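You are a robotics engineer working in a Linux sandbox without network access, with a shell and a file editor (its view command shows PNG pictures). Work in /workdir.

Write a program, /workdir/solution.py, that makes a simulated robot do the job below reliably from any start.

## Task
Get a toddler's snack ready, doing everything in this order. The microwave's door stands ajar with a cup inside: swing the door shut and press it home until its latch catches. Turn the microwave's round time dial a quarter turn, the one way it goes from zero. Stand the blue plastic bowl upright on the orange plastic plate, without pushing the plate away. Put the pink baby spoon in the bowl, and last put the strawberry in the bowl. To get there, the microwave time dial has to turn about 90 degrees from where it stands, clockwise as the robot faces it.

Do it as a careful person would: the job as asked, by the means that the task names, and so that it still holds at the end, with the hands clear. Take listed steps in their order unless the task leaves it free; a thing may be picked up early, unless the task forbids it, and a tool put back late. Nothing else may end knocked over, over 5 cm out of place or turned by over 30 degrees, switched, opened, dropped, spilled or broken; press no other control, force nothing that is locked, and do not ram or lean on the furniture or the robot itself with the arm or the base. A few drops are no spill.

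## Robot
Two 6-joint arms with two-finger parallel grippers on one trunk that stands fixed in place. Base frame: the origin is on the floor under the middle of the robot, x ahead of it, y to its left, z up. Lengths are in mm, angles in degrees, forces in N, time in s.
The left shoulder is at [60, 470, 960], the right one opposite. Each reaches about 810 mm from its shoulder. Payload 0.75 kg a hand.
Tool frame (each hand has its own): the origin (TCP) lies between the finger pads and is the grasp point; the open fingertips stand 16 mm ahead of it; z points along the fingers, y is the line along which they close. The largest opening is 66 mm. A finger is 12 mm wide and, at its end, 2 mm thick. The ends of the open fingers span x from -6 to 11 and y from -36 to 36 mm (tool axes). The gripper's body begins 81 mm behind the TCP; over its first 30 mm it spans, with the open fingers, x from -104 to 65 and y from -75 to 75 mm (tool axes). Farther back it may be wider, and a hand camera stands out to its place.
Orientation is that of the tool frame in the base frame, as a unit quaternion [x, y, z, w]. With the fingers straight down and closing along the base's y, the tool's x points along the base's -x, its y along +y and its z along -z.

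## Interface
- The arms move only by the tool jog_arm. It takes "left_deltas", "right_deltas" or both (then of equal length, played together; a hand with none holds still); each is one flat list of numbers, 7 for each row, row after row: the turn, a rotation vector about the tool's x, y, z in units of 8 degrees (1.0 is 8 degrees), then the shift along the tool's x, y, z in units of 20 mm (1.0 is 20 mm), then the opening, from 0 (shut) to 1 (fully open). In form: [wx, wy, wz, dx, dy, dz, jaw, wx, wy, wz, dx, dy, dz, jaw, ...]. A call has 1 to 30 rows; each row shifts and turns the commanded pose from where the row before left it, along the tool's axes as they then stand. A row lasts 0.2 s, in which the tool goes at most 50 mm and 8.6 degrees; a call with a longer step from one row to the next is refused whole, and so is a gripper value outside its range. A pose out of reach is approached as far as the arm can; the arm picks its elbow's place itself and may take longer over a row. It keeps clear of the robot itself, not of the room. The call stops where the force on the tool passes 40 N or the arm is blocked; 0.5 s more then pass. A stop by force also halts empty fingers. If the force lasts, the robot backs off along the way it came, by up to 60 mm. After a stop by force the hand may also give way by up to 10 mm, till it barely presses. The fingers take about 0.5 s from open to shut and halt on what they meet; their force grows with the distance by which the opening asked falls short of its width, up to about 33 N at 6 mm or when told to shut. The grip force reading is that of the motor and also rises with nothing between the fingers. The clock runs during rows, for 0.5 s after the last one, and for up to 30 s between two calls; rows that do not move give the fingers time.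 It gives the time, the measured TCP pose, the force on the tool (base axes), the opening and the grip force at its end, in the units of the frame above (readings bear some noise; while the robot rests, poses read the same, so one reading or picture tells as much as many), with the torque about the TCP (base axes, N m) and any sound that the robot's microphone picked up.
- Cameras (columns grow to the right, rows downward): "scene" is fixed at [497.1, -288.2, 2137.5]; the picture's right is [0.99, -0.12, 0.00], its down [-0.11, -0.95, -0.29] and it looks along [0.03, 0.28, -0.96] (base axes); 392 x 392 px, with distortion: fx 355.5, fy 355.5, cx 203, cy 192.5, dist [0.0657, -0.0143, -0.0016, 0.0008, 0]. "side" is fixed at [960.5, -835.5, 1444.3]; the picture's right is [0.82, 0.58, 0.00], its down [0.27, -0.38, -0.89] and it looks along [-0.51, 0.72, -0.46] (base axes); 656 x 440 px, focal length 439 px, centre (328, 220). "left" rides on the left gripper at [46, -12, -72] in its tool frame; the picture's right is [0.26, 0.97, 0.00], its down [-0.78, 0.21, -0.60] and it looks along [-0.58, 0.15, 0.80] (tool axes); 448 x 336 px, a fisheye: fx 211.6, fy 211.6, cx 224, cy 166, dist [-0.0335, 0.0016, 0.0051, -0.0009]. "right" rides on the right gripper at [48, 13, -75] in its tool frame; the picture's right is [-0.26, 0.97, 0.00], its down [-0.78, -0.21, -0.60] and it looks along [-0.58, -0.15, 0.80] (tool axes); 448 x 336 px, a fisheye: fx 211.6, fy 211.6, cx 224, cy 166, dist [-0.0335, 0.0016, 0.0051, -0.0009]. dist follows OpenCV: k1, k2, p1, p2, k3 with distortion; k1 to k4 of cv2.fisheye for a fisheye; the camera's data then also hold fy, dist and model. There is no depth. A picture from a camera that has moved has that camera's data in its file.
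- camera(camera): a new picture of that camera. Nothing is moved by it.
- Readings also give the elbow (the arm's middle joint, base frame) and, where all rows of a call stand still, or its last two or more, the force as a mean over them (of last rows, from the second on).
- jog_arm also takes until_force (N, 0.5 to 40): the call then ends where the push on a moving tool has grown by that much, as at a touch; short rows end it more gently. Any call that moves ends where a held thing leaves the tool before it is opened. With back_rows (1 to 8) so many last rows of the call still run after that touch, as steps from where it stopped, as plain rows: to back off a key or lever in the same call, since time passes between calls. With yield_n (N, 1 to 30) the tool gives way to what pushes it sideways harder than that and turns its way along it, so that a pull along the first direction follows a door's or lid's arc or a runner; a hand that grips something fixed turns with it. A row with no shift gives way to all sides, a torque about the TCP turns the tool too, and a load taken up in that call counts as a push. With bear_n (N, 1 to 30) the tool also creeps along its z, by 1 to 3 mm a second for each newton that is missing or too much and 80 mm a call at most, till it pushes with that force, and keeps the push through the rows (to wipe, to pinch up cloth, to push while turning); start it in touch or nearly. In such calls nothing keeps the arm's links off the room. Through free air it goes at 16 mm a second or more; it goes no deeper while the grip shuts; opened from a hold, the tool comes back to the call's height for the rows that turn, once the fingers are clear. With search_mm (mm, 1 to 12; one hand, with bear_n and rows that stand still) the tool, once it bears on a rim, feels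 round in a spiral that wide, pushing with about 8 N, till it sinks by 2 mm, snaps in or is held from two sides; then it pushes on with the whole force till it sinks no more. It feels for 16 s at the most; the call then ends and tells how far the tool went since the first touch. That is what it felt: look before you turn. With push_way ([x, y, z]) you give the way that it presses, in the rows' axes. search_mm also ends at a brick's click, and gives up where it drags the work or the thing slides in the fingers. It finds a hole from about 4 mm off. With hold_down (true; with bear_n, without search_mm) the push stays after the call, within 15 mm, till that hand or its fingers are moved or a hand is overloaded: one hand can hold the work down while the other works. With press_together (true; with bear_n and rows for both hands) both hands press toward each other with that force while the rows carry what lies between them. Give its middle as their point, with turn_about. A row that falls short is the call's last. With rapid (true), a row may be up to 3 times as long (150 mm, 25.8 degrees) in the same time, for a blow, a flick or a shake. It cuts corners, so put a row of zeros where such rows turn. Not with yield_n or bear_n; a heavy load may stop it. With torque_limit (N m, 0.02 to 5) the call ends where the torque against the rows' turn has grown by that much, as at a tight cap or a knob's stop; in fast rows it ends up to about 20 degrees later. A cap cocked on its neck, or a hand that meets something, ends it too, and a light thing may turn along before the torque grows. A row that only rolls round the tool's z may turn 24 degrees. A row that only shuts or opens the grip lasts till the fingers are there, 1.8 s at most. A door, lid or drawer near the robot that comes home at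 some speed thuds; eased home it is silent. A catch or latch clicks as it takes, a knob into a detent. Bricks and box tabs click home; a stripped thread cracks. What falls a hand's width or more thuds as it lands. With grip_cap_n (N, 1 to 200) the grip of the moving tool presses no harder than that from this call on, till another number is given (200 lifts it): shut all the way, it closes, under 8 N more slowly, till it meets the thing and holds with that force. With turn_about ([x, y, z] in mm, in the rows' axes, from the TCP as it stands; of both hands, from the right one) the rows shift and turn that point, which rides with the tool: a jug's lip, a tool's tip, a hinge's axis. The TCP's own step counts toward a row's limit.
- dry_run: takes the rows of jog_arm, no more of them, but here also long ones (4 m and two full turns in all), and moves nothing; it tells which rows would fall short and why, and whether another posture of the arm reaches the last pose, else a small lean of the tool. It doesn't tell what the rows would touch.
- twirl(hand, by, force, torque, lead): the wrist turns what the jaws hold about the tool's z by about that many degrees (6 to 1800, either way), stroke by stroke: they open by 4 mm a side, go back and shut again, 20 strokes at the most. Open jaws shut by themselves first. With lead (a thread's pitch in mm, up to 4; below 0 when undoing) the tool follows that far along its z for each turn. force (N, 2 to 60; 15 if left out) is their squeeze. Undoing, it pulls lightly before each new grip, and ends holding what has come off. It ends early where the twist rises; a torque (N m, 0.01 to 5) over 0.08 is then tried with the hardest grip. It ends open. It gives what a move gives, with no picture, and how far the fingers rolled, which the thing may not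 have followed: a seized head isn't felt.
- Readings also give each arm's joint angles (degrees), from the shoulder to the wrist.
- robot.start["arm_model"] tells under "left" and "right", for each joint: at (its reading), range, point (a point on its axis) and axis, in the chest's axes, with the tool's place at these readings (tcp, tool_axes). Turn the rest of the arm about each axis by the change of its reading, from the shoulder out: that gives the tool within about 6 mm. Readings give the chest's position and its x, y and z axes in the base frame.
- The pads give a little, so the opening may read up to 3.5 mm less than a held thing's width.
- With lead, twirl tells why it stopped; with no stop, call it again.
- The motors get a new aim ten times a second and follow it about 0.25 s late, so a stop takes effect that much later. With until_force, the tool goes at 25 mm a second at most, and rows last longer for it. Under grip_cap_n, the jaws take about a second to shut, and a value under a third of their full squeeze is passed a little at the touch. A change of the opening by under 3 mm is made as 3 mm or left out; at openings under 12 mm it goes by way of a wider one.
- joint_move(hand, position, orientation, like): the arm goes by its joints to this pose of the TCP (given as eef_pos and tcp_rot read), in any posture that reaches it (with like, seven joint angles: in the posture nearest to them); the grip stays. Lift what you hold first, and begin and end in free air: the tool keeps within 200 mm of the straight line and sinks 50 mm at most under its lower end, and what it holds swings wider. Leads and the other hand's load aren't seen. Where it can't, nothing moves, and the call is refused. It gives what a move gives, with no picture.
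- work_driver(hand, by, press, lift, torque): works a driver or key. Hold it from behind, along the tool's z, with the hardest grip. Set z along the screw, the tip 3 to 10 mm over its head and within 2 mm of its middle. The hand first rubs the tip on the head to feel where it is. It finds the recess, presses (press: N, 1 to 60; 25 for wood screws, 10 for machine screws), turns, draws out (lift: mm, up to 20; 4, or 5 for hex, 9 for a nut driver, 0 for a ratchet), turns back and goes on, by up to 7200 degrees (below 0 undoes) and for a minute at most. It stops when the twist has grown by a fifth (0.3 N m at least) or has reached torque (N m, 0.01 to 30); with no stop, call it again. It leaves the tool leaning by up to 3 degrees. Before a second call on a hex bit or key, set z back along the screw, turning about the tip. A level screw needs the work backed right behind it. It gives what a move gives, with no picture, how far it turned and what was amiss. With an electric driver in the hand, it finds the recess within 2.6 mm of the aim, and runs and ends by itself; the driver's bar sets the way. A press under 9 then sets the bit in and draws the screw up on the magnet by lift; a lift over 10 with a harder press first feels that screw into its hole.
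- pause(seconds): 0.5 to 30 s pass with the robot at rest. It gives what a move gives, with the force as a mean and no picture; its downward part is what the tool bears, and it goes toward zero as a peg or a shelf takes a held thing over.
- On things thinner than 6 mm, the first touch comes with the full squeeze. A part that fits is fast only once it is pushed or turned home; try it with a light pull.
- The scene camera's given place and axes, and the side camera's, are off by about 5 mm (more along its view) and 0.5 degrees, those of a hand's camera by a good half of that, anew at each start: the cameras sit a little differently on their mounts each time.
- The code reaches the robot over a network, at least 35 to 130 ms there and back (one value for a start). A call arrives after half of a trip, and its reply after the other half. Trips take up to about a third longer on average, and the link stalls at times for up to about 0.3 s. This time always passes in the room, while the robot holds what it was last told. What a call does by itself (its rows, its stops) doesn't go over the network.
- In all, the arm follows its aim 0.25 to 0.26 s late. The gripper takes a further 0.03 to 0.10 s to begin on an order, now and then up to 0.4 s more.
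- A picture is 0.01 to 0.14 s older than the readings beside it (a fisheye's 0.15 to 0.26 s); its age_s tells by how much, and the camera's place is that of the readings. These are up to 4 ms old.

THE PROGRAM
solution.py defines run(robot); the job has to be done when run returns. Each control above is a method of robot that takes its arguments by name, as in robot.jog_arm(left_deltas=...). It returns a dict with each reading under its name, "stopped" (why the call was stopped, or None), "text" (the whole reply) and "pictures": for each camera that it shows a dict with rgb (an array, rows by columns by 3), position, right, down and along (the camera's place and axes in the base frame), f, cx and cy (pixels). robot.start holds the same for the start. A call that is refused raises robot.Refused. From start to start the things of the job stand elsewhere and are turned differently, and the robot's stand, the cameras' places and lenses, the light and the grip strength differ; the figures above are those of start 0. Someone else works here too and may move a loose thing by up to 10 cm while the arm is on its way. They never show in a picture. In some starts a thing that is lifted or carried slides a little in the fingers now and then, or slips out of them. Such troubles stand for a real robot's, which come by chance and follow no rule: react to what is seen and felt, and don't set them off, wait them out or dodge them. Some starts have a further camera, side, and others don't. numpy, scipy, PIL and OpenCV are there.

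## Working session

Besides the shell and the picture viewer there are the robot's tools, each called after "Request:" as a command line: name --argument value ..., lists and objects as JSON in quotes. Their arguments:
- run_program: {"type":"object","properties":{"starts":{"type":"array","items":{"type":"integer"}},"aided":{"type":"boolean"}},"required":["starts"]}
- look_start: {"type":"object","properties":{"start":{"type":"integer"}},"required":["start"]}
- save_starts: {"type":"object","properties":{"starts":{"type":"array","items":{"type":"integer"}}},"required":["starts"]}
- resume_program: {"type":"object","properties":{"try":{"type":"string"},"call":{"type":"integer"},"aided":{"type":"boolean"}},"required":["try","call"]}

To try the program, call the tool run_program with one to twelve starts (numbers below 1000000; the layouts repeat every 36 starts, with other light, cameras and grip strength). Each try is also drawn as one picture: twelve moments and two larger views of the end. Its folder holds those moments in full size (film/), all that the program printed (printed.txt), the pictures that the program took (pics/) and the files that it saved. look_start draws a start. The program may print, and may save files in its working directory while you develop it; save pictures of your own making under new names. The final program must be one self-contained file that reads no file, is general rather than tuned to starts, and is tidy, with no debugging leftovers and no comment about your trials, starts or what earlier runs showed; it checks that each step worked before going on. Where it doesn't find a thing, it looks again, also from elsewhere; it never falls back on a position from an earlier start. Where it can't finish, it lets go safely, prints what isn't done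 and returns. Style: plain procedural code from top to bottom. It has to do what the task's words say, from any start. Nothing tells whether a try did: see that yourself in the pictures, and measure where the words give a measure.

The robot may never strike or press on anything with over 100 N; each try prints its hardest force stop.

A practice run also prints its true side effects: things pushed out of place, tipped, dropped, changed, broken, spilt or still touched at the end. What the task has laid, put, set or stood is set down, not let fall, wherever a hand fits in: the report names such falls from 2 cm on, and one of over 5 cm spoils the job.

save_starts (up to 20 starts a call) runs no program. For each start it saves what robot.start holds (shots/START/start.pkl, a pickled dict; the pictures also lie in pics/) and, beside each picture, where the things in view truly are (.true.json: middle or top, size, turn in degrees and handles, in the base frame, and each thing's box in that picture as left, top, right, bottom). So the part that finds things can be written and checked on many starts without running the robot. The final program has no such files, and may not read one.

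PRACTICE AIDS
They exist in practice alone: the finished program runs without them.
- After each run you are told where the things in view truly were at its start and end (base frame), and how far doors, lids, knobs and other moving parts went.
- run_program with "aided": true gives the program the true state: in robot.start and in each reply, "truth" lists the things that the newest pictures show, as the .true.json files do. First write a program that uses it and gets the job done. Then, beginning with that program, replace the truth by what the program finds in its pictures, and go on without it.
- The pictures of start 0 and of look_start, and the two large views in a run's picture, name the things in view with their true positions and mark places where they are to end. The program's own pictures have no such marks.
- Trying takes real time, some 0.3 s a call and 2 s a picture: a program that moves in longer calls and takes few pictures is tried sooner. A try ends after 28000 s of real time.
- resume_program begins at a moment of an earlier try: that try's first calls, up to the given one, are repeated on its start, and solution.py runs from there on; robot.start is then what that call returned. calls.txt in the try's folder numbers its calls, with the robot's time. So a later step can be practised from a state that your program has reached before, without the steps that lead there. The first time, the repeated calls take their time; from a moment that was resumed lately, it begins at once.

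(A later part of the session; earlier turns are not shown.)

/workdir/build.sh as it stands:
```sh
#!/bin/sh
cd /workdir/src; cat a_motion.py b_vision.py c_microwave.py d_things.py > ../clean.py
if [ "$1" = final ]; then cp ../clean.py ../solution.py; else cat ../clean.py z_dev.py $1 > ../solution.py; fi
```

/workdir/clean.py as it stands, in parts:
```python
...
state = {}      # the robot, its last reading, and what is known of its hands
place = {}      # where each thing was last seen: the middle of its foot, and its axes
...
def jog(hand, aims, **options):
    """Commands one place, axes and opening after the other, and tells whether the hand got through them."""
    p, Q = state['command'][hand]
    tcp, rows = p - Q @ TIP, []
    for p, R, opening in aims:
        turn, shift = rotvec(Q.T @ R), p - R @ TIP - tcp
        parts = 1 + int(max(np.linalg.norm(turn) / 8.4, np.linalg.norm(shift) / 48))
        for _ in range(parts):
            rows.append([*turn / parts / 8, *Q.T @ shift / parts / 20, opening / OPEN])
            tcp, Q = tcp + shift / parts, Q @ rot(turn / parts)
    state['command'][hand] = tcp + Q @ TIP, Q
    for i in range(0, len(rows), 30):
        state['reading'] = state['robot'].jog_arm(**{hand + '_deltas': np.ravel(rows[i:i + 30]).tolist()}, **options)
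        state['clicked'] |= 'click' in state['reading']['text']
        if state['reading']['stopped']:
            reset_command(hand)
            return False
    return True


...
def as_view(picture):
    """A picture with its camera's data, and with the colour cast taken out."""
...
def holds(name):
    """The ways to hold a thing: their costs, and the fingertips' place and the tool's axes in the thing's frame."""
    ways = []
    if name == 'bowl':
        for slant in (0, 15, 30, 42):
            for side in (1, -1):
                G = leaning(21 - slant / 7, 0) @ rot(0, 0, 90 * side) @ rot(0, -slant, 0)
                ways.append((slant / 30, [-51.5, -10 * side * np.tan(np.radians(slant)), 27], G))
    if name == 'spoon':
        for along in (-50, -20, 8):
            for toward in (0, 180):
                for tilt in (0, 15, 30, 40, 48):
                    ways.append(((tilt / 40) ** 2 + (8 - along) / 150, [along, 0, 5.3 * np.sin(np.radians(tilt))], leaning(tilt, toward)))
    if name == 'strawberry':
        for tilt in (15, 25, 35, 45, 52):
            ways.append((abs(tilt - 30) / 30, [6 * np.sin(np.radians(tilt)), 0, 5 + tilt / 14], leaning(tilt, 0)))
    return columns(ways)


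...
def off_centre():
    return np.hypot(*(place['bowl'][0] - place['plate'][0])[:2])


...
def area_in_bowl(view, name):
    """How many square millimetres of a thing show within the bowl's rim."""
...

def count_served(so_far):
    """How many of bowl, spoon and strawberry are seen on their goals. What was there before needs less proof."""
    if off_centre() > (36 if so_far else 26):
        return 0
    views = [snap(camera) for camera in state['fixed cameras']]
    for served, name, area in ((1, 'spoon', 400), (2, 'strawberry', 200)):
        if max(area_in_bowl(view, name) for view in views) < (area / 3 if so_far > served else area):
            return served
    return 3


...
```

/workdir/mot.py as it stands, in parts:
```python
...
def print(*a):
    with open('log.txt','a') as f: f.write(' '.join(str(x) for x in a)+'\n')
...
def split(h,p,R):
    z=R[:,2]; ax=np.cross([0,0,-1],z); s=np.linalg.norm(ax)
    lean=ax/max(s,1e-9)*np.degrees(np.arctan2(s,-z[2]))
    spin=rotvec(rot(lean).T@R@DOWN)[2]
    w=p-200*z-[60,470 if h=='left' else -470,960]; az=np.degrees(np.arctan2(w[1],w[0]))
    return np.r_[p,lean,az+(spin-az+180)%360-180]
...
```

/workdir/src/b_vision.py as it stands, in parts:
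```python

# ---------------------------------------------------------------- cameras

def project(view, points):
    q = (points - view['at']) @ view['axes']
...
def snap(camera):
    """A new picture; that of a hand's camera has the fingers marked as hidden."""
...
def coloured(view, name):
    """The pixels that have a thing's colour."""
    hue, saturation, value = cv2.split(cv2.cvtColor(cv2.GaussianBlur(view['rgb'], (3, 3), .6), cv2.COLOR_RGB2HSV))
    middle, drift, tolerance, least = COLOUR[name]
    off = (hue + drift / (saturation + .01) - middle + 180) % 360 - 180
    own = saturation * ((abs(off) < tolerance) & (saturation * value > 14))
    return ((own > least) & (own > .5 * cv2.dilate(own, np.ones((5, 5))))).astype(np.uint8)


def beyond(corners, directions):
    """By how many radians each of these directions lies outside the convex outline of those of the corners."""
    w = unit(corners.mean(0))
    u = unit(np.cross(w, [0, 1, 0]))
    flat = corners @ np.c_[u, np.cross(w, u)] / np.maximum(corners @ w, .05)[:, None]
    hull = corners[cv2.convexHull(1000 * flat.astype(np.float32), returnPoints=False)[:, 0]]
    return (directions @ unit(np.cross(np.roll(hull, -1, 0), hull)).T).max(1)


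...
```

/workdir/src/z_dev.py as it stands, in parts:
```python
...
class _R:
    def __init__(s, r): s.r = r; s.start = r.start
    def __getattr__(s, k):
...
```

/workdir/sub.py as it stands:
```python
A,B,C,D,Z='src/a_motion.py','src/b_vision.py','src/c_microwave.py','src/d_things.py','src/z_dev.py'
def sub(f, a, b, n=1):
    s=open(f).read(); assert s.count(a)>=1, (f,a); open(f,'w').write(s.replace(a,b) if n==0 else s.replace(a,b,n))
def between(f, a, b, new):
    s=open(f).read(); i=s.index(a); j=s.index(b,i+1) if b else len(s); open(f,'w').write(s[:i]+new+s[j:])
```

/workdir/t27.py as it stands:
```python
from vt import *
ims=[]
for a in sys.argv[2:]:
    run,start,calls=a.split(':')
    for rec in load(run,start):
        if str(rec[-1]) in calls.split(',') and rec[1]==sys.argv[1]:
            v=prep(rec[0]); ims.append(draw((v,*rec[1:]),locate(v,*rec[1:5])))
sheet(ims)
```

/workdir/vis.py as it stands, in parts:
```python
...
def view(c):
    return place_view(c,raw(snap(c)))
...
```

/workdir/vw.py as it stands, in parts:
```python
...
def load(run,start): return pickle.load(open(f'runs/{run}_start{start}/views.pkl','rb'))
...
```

View /workdir/pics/vw.png

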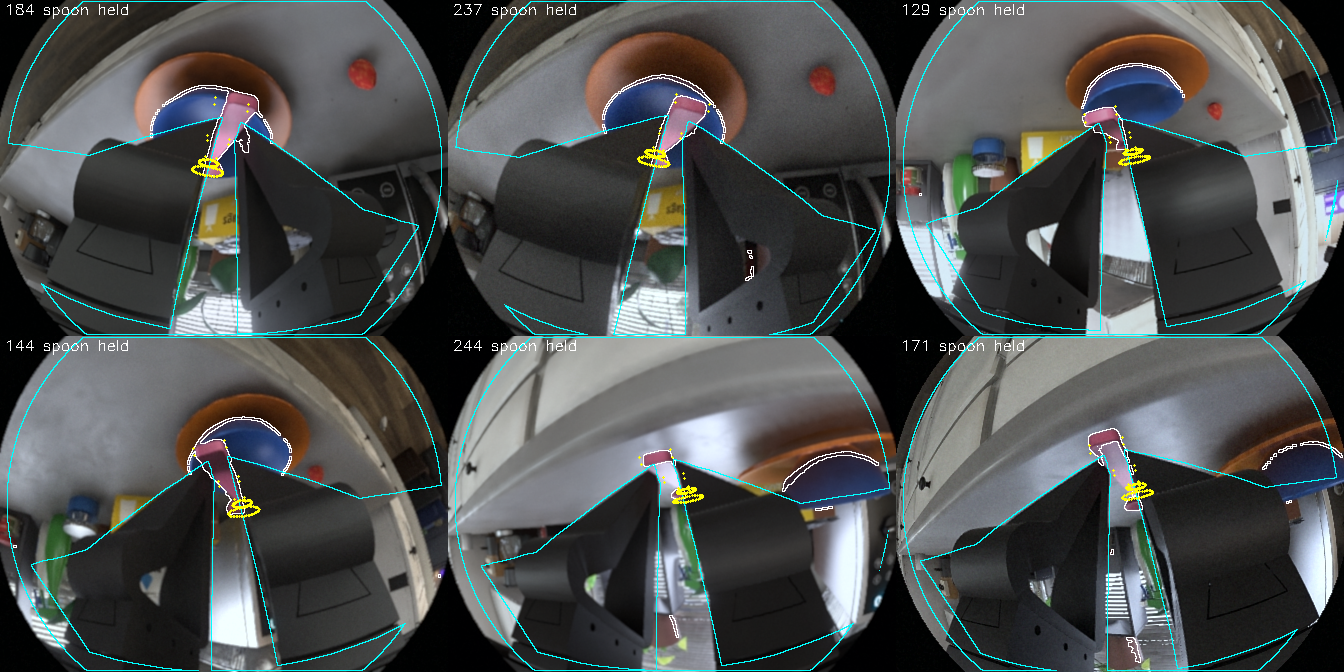

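```bash
cd /workdir; cat > /tmp/ed.py <<'E'
from sub import *
sub(B,'''    """The pixels that have a thing's colour."""''','''    """The pixels that have a thing's colour, but for the seam of bowl and plate, which blurs to pink."""''')
sub(B,'''    return ((own > least) & (own > .5 * cv2.dilate(own, np.ones((5, 5))))).astype(np.uint8)
''','''    if name == 'spoon':
        near = np.ones((7, 7) if view['fisheye'] else (5, 5))
        own *= 1 - cv2.dilate(coloured(view, 'bowl'), near) * cv2.dilate(coloured(view, 'plate'), near)
    return ((own > least) & (own > .5 * cv2.dilate(own, np.ones((5, 5))))).astype(np.uint8)
''')
E
PYTHONPATH=. python3 /tmp/ed.py; ./build.sh; python3 vt.py 011 012 013 015 | cut -c1-170 | grep -v "^015:131\|^015:111\|^011:40"; python3 t27.py spoon 012:104:184 012:105:237 012:93:129 015:118:144 011:36:244 012:106:171
```

```text
bowl fixed 162 | none 0 xy [ 6. 14. 27.] | none 0 xy [ 6. 14. 27.]
bowl hand 267 | none 3 xy [ 5. 13. 42.] | none 2 xy [ 5. 13. 35.]
bowl held 66 | none 0 xy [ 5. 12. 20.] | none 0 xy [ 5. 12. 19.]
plate fixed 162 | none 0 xy [ 7. 15. 24.] | none 0 xy [ 7. 15. 24.]
plate hand 57 | none 0 xy [ 3. 12. 17.] | none 0 xy [ 3. 12. 17.]
spoon fixed 94 | none 2 xy [ 6. 14. 29.] | none 2 xy [ 6. 14. 29.]
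spoon hand 142 | none 5 xy [ 5. 12. 24.] | none 5 xy [ 5. 12. 24.]
spoon held 67 | none 4 xy [ 6. 13. 20.] | none 5 xy [ 5. 12. 20.]
strawberry fixed 134 | none 0 xy [ 7. 16. 23.] | none 0 xy [ 7. 16. 23.]
strawberry hand 113 | none 5 xy [  5.  10. 249.] | none 0 xy [ 5. 10. 14.]
011:36 244 spoon held None None None
011:37 129 spoon held [  9. -14.  -4.] [  9. -14.  -4.] [ 3. -5.  0.]
011:37 129 bowl hand [ 10. -14.  -4.] [ 10. -14.  -4.] [-1. -2.  0.]
011:37 133 spoon held [ 11. -17.  -5.] [ 11. -17.  -5.] [-0. -1.  0.]
011:37 133 bowl hand [ 11. -16.  -4.] [ 11. -16.  -4.] [-1. -1.  0.]
012:101 226 spoon hand [-1. 16.  5.] [-1. 16.  5.] [-3. -1.  0.]
012:105 50 bowl fixed [-15.  22.  10.] [-15.  22.  10.] [0. 0. 0.]
012:105 51 spoon fixed [-16.  24.  10.] [-16.  24.  10.] [-0.  0.  0.]
012:105 237 spoon held [ 5. -7. -2.] None None
012:106 171 spoon held None None None
012:106 222 spoon held None None None
012:74 263 spoon hand [12. 18. -8.] [12. 18. -8.] [-3. -2.  0.]
012:74 265 spoon hand [ 16.  17. -14.] [ 16.  17. -14.] [-2. -1.  0.]
012:74 267 spoon hand [ 20.  14. -14.] [ 20.  14. -14.] [-2. -1.  0.]
012:85 92 bowl held [-11.  12.   9.] [-11.  12.   9.] [3. 5. 0.]
012:85 125 spoon hand [ 1. 17.  3.] [ 1. 17.  3.] [0. 2. 0.]
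012:85 127 spoon hand [ 3. 16. -1.] [ 3. 16. -1.] [1. 3. 0.]
012:85 129 spoon hand [ 8. 15. -5.] [ 7. 15. -5.] [1. 3. 0.]
012:93 132 spoon held None None None
```

View /workdir/pics/vw.png

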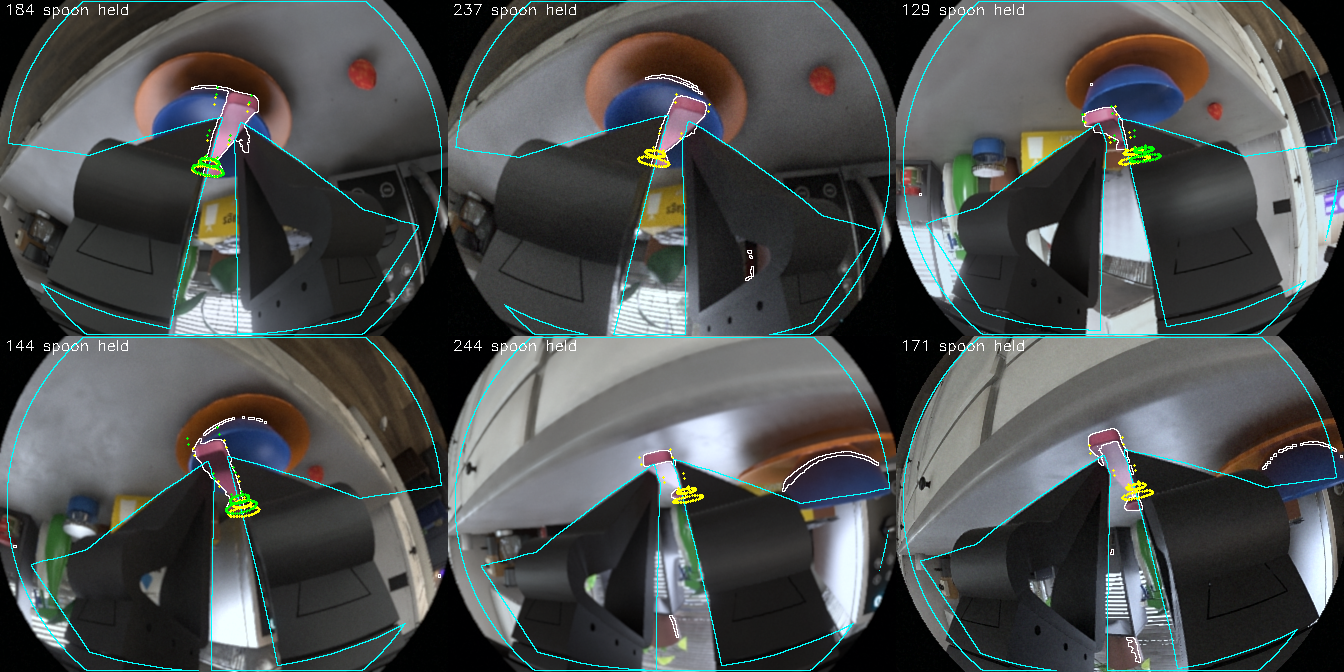

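```bash
cd /workdir; cat > /tmp/ed.py <<'E'
from sub import *
sub(B,'''    """The pixels that have a thing's colour, but for the seam of bowl and plate, which blurs to pink."""''','''    """The pixels that have a thing's colour. A thin pink line may be just the blurred seam of bowl and plate."""''')
between(B,"    if name == 'spoon':\n        near =","\n\ndef beyond",'''    mask = ((own > least) & (own > .5 * cv2.dilate(own, np.ones((5, 5))))).astype(np.uint8)
    return cv2.morphologyEx(mask, cv2.MORPH_OPEN, np.ones((3, 3))) if view['fisheye'] and name == 'spoon' else mask
''')
E
PYTHONPATH=. python3 /tmp/ed.py; ./build.sh; python3 vt.py 011 012 013 015 | cut -c1-170 | grep -v "^015:131\|^015:111\|^011:40" | grep spoon; python3 t27.py spoon 012:104:184 012:105:237 012:93:129 015:118:144 011:36:244 012:106:171
```

```text
spoon fixed 94 | none 2 xy [ 6. 14. 29.] | none 2 xy [ 6. 14. 29.]
spoon hand 142 | none 5 xy [ 5. 12. 24.] | none 5 xy [ 5. 12. 24.]
spoon held 67 | none 4 xy [ 6. 13. 20.] | none 6 xy [ 6. 12. 20.]
011:36 244 spoon held None None None
011:37 129 spoon held [  9. -14.  -4.] [  9. -14.  -4.] [ 3. -5.  0.]
011:37 133 spoon held [ 11. -17.  -5.] [ 11. -17.  -5.] [-0. -1.  0.]
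012:101 226 spoon hand [-1. 16.  5.] [-1. 16.  5.] [-3. -1.  0.]
012:105 51 spoon fixed [-16.  24.  10.] [-16.  24.  10.] [-0.  0.  0.]
012:106 171 spoon held None None None
012:106 222 spoon held None None None
012:106 225 spoon held [ 9. -0. -9.] None None
012:74 263 spoon hand [12. 18. -8.] [12. 18. -8.] [-3. -2.  0.]
012:74 265 spoon hand [ 16.  17. -14.] [ 16.  17. -14.] [-2. -1.  0.]
012:74 267 spoon hand [ 20.  14. -14.] [ 20.  14. -14.] [-1. -1.  0.]
012:85 125 spoon hand [ 1. 17.  3.] [ 1. 17.  3.] [0. 2. 0.]
012:85 127 spoon hand [ 3. 16. -1.] [ 3. 16. -1.] [1. 3. 0.]
012:85 129 spoon hand [ 8. 15. -5.] [ 7. 15. -5.] [1. 3. 0.]
012:93 132 spoon held None None None
012:97 173 spoon held [ 1. -0. -3.] None None
```

View /workdir/pics/vw.png

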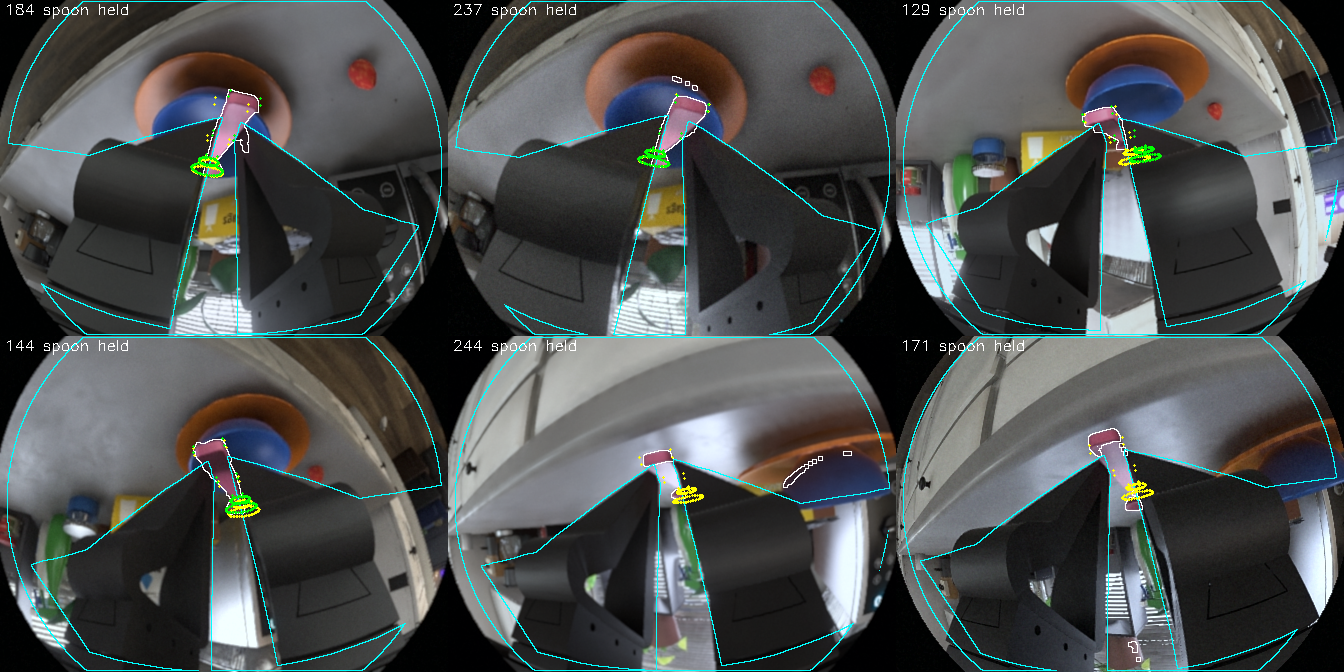

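```bash
cd /workdir; cat > /tmp/ed.py <<'E'
from sub import *
sub(B,'''    """The pixels that have a thing's colour. A thin pink line may be just the blurred seam of bowl and plate."""''','''    """The pixels that have a thing's colour. A thin pink line round the bowl is just its blue blurred with the plate's orange."""''')
sub(B,'''    return cv2.morphologyEx(mask, cv2.MORPH_OPEN, np.ones((3, 3))) if view['fisheye'] and name == 'spoon' else mask
''','''    if name == 'spoon' and view['fisheye']:
        by_bowl = cv2.dilate(coloured(view, 'bowl'), np.ones((9, 9)))
        mask = np.where(by_bowl, cv2.morphologyEx(mask, cv2.MORPH_OPEN, np.ones((3, 3))), mask)
    return mask
''')
E
PYTHONPATH=. python3 /tmp/ed.py; ./build.sh; python3 vt.py 011 012 013 015 | cut -c1-170 | head -10; for d in runs/01[1-4]*; do echo $(basename $d) $(grep -B5 "^# served 3" $d/log.txt | grep area | awk '{print substr($2,1,2) $3}'); done | column -c 160
```

```text
bowl fixed 162 | none 0 xy [ 6. 14. 27.] | none 0 xy [ 6. 14. 27.]
bowl hand 267 | none 3 xy [ 5. 13. 42.] | none 2 xy [ 5. 13. 35.]
bowl held 66 | none 0 xy [ 5. 12. 20.] | none 0 xy [ 5. 12. 19.]
plate fixed 162 | none 0 xy [ 7. 15. 24.] | none 0 xy [ 7. 15. 24.]
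plate hand 57 | none 0 xy [ 3. 12. 17.] | none 0 xy [ 3. 12. 17.]
spoon fixed 94 | none 2 xy [ 6. 14. 29.] | none 2 xy [ 6. 14. 29.]
spoon hand 142 | none 5 xy [ 5. 12. 24.] | none 5 xy [ 5. 12. 24.]
spoon held 67 | none 4 xy [ 6. 13. 20.] | none 5 xy [ 5. 12. 20.]
strawberry fixed 134 | none 0 xy [ 7. 16. 23.] | none 0 xy [ 7. 16. 23.]
strawberry hand 113 | none 5 xy [  5.  10. 249.] | none 0 xy [ 5. 10. 14.]bash: column: command not found
```

```bash
cd /workdir; for d in runs/01[1-4]*; do echo -n "$(basename $d | sed 's/_start/:/') $(grep -B5 "^# served 3" $d/log.txt | grep area | awk '{printf "%s%s ", substr($2,1,2), $3}')| "; done; echo; echo "not in bowl:"; grep -h -B3 "^# served 1" runs/01[1-5]*/log.txt | grep "area spoon" | awk '{print $3}' | sort -n | tail -5 | xargs; grep -h -B3 "^# served 2" runs/01[1-5]*/log.txt | grep "area straw" | awk '{print $3}' | sort -n | tail -8 | xargs
```

```text
011:36 sp758 sp631 st638 st0 | 011:37 sp1463 sp556 st452 st284 | 011:40 sp1392 sp405 st620 st272 | 011:45 sp1571 sp125 st237 st11 | 011:47 sp1653 sp706 st422 st213 | 011:58 sp1556 sp30 st519 st0 | 012:101 sp1450 sp238 st637 st413 | 012:102 sp1268 sp798 st430 st394 | 012:104 sp1173 sp193 st582 st0 | 012:105 sp1425 sp432 st563 st0 | 012:106 sp1268 sp566 st524 st77 | 012:74 sp1314 sp319 st691 st72 | 012:84 sp1387 sp1091 st502 st169 | 012:85 sp1585 sp294 st308 st93 | 012:91 | 012:92 sp1295 sp781 st709 st495 | 012:93 sp1503 sp270 st447 st12 | 012:97 sp1504 sp331 st422 st231 | 013:48 sp1376 sp563 st548 st8 | 013:51 sp1390 sp875 st536 st106 | 013:55 sp1136 sp658 st461 st28 | 013:56 sp1349 sp539 st650 st311 | 013:66 sp1364 sp884 st570 st236 | 013:73 sp1304 sp757 st265 st195 | 014:108059 sp1149 sp260 st620 st563 | 014:13579 sp2020 sp995 st595 st467 | 014:180135 sp1542 sp629 st597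 st111 | 014:18440 sp1760 sp817 st594 st53 | 014:280000 sp1287 sp699 st425 st102 | 014:32446 sp1501 sp226 st659 st357 | 014:432071 sp1655 sp622 st433 st143 | 014:54016 sp1123 sp595 st796 st231 | 014:720000 sp845 sp577 st648 st213 | 014:7601 sp1823 sp637 st684 st274 | 014:80010 sp1404 sp0 st327 st0 | 014:900003 sp1192 sp603 st725 st379 | 
not in bowl:
77 84 90 96 96
79 91 109 111 130 178 182 190
```

```bash
cd /workdir; cat > t28.py <<'E'
import json,glob,numpy as np,cv2,re,sys,os,pickle
from multiprocessing import Pool
from clean import *
def nums(s): return np.array([float(x) for x in re.findall(r'-?\d+\.?\d*',s)])
def one(d):
    out=[]; bowl=None
    if not os.path.exists(d+'/log.txt') or d.endswith('012_start91'): return out
    L=open(d+'/log.txt').read().split('\n')
    sc=sorted(glob.glob(d+'/pics/*_scene.png'),key=lambda f:int(os.path.basename(f).split('_')[0])); sd=sorted(glob.glob(d+'/pics/*_side.png'),key=lambda f:int(os.path.basename(f).split('_')[0]))
    k=0
    for i,l in enumerate(L):
        if re.match(r'   locate \d+ bowl',l) and 'array' in l: bowl=nums(l.split('array')[1])[:3]
        if l.startswith('# served') and 'area' in L[i-1] and len(sd)>1:
            k+=1; shift=nums(l.split('shift')[1])[:3]; n=int(sd[k].split('/')[-1].split('_')[0])
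            place['bowl']=bowl,np.eye(3); row=[]
            for f in (max([s for s in sc if int(s.split('/')[-1].split('_')[0])<n],key=lambda f:int(os.path.basename(f).split('_')[0])),sd[k]):
                j=json.load(open(f[:-3]+'json')); j['rgb']=cv2.imread(f)[...,::-1]; v=as_view(j); v['at']+=shift
                row+=[area_in_bowl(v,'spoon'),area_in_bowl(v,'strawberry')]
            out.append((d[5:],n,int(l.split()[2]),*np.round(row)))
    return out
R=sum(Pool(2).map(one,sorted(glob.glob('runs/01[1-46-9]_*')+glob.glob('runs/02*'))),[])
for served in (1,2,3):
    X=np.array([r[3:] for r in R if r[2]==served]); print(served,len(X),'scene spoon, berry; side spoon, berry'); print(np.percentile(X,[0,5,50,95,100],axis=0).round())
print(sorted([r for r in R if r[2]==3],key=lambda r:r[4])[:4]); print(sorted([r for r in R if r[2]<3],key=lambda r:-max(r[4],r[6]))[:4])
E
python3 t28.py | sed 's/np.float64//g'
```

```text
1 48 scene spoon, berry; side spoon, berry
[[  0.   0.   0.   0.]
 [  0.   0.   0.   0.]
 [  0.   0.  12.   4.]
 [  0.   0.  82. 153.]
 [  0.   0.  96. 177.]]
2 39 scene spoon, berry; side spoon, berry
[[ 689.    0.    9.    0.]
 [ 802.    0.   55.    0.]
 [1080.    0.  440.    6.]
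 [1407.    0.  896.  135.]
 [1436.    0. 1134.  186.]]
3 35 scene spoon, berry; side spoon, berry
[[ 758.  237.    0.    0.]
 [1040.  295.   97.    0.]
 [1390.  563.  577.  139.]
 [1779.  714.  917.  466.]
 [2020.  796. 1091.  533.]]
[('011_start45', 295, 3, (1571.0), (237.0), (125.0), (11.0)), ('013_start73', 220, 3, (1313.0), (265.0), (757.0), (187.0)), ('012_start85', 245, 3, (1585.0), (308.0), (291.0), (93.0)), ('014_start80010', 221, 3, (1404.0), (327.0), (0.0), (0.0))]
[('013_start48', 204, 2, (1327.0), (0.0), (355.0), (186.0)), ('012_start105', 289, 2, (838.0), (0.0), (437.0), (182.0)), ('013_start48', 147, 1, (0.0), (0.0), (25.0), (177.0)), ('012_start105', 181, 1, (0.0), (0.0), (62.0), (172.0))]
```

```bash
cd /workdir; cat > /tmp/ed.py <<'E'
from sub import *
between(D,"def count_served","\n\n# ------",'''def count_served(so_far):
    """How many of bowl, spoon and strawberry are seen on their goals from above. What was there before needs less proof."""
    if off_centre() > (36 if so_far else 26):
        return 0
    view = snap('scene')
    for served, name, area in ((1, 'spoon', 330), (2, 'strawberry', 90)):
        if area_in_bowl(view, name) < (area / 3 if so_far > served else area):
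            return served
    return 3
''')
sub(A,'''        state['reading'] = state['robot'].jog_arm(**{hand + '_deltas': np.ravel(rows[i:i + 30]).tolist()}, **options)
        state['clicked'] |= 'click' in state['reading']['text']
        if state['reading']['stopped']:
''','''        try:
            state['reading'] = state['robot'].jog_arm(**{hand + '_deltas': np.ravel(rows[i:i + 30]).tolist()}, **options)
        except state['robot'].Refused as why:
            state['reading'] = dict(state['reading'], stopped=str(why) or 'refused', text='')
        state['clicked'] |= 'click' in state['reading']['text']
        if state['reading']['stopped']:
''')
sub(Z,"s.r = r; s.start = r.start","s.r = r; s.start = r.start; s.Refused = r.Refused")
E
PYTHONPATH=. python3 /tmp/ed.py; ./build.sh; python3 -c "import solution"; cat > st.sh <<'E'
#!/bin/sh
# st.sh run : one line a start
for d in runs/$1_*; do echo $(basename $d | sed 's/.*start//') $(grep "^# pick" $d/log.txt | awk '{print $3 $4}' | tr -d "[]'" | sed 's/True/+/; s/False/-/; s/strawberry/berry/') dial $(grep "^   dial" $d/log.txt | awk '{print $2}') door $(grep "^   door" $d/log.txt | awk '{print $2}') none $(grep "locate.* None \|panel.* None" $d/log.txt | awk '{print $2}') stops $(grep "!!.*stopped" $d/log.txt | awk '{print $2}') $(grep -c "left the tool\|thud" $d/log.txt | sed 's/^0$//; s/^[1-9]/SLIP&/') $(grep "^# served" $d/log.txt | tail -1 | awk '{print "off", $5}'); done
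E
chmod +x st.sh; for l in 2 4 9 11 13 22 25 29 32 33 34 21; do echo -n "$((36*(3000+l*77)+l)), "; done
```

```text
113546, 119092, 132957, 138503, 144049, 169006, 177325, 188417, 196736, 199509, 202282, 166233, 
```

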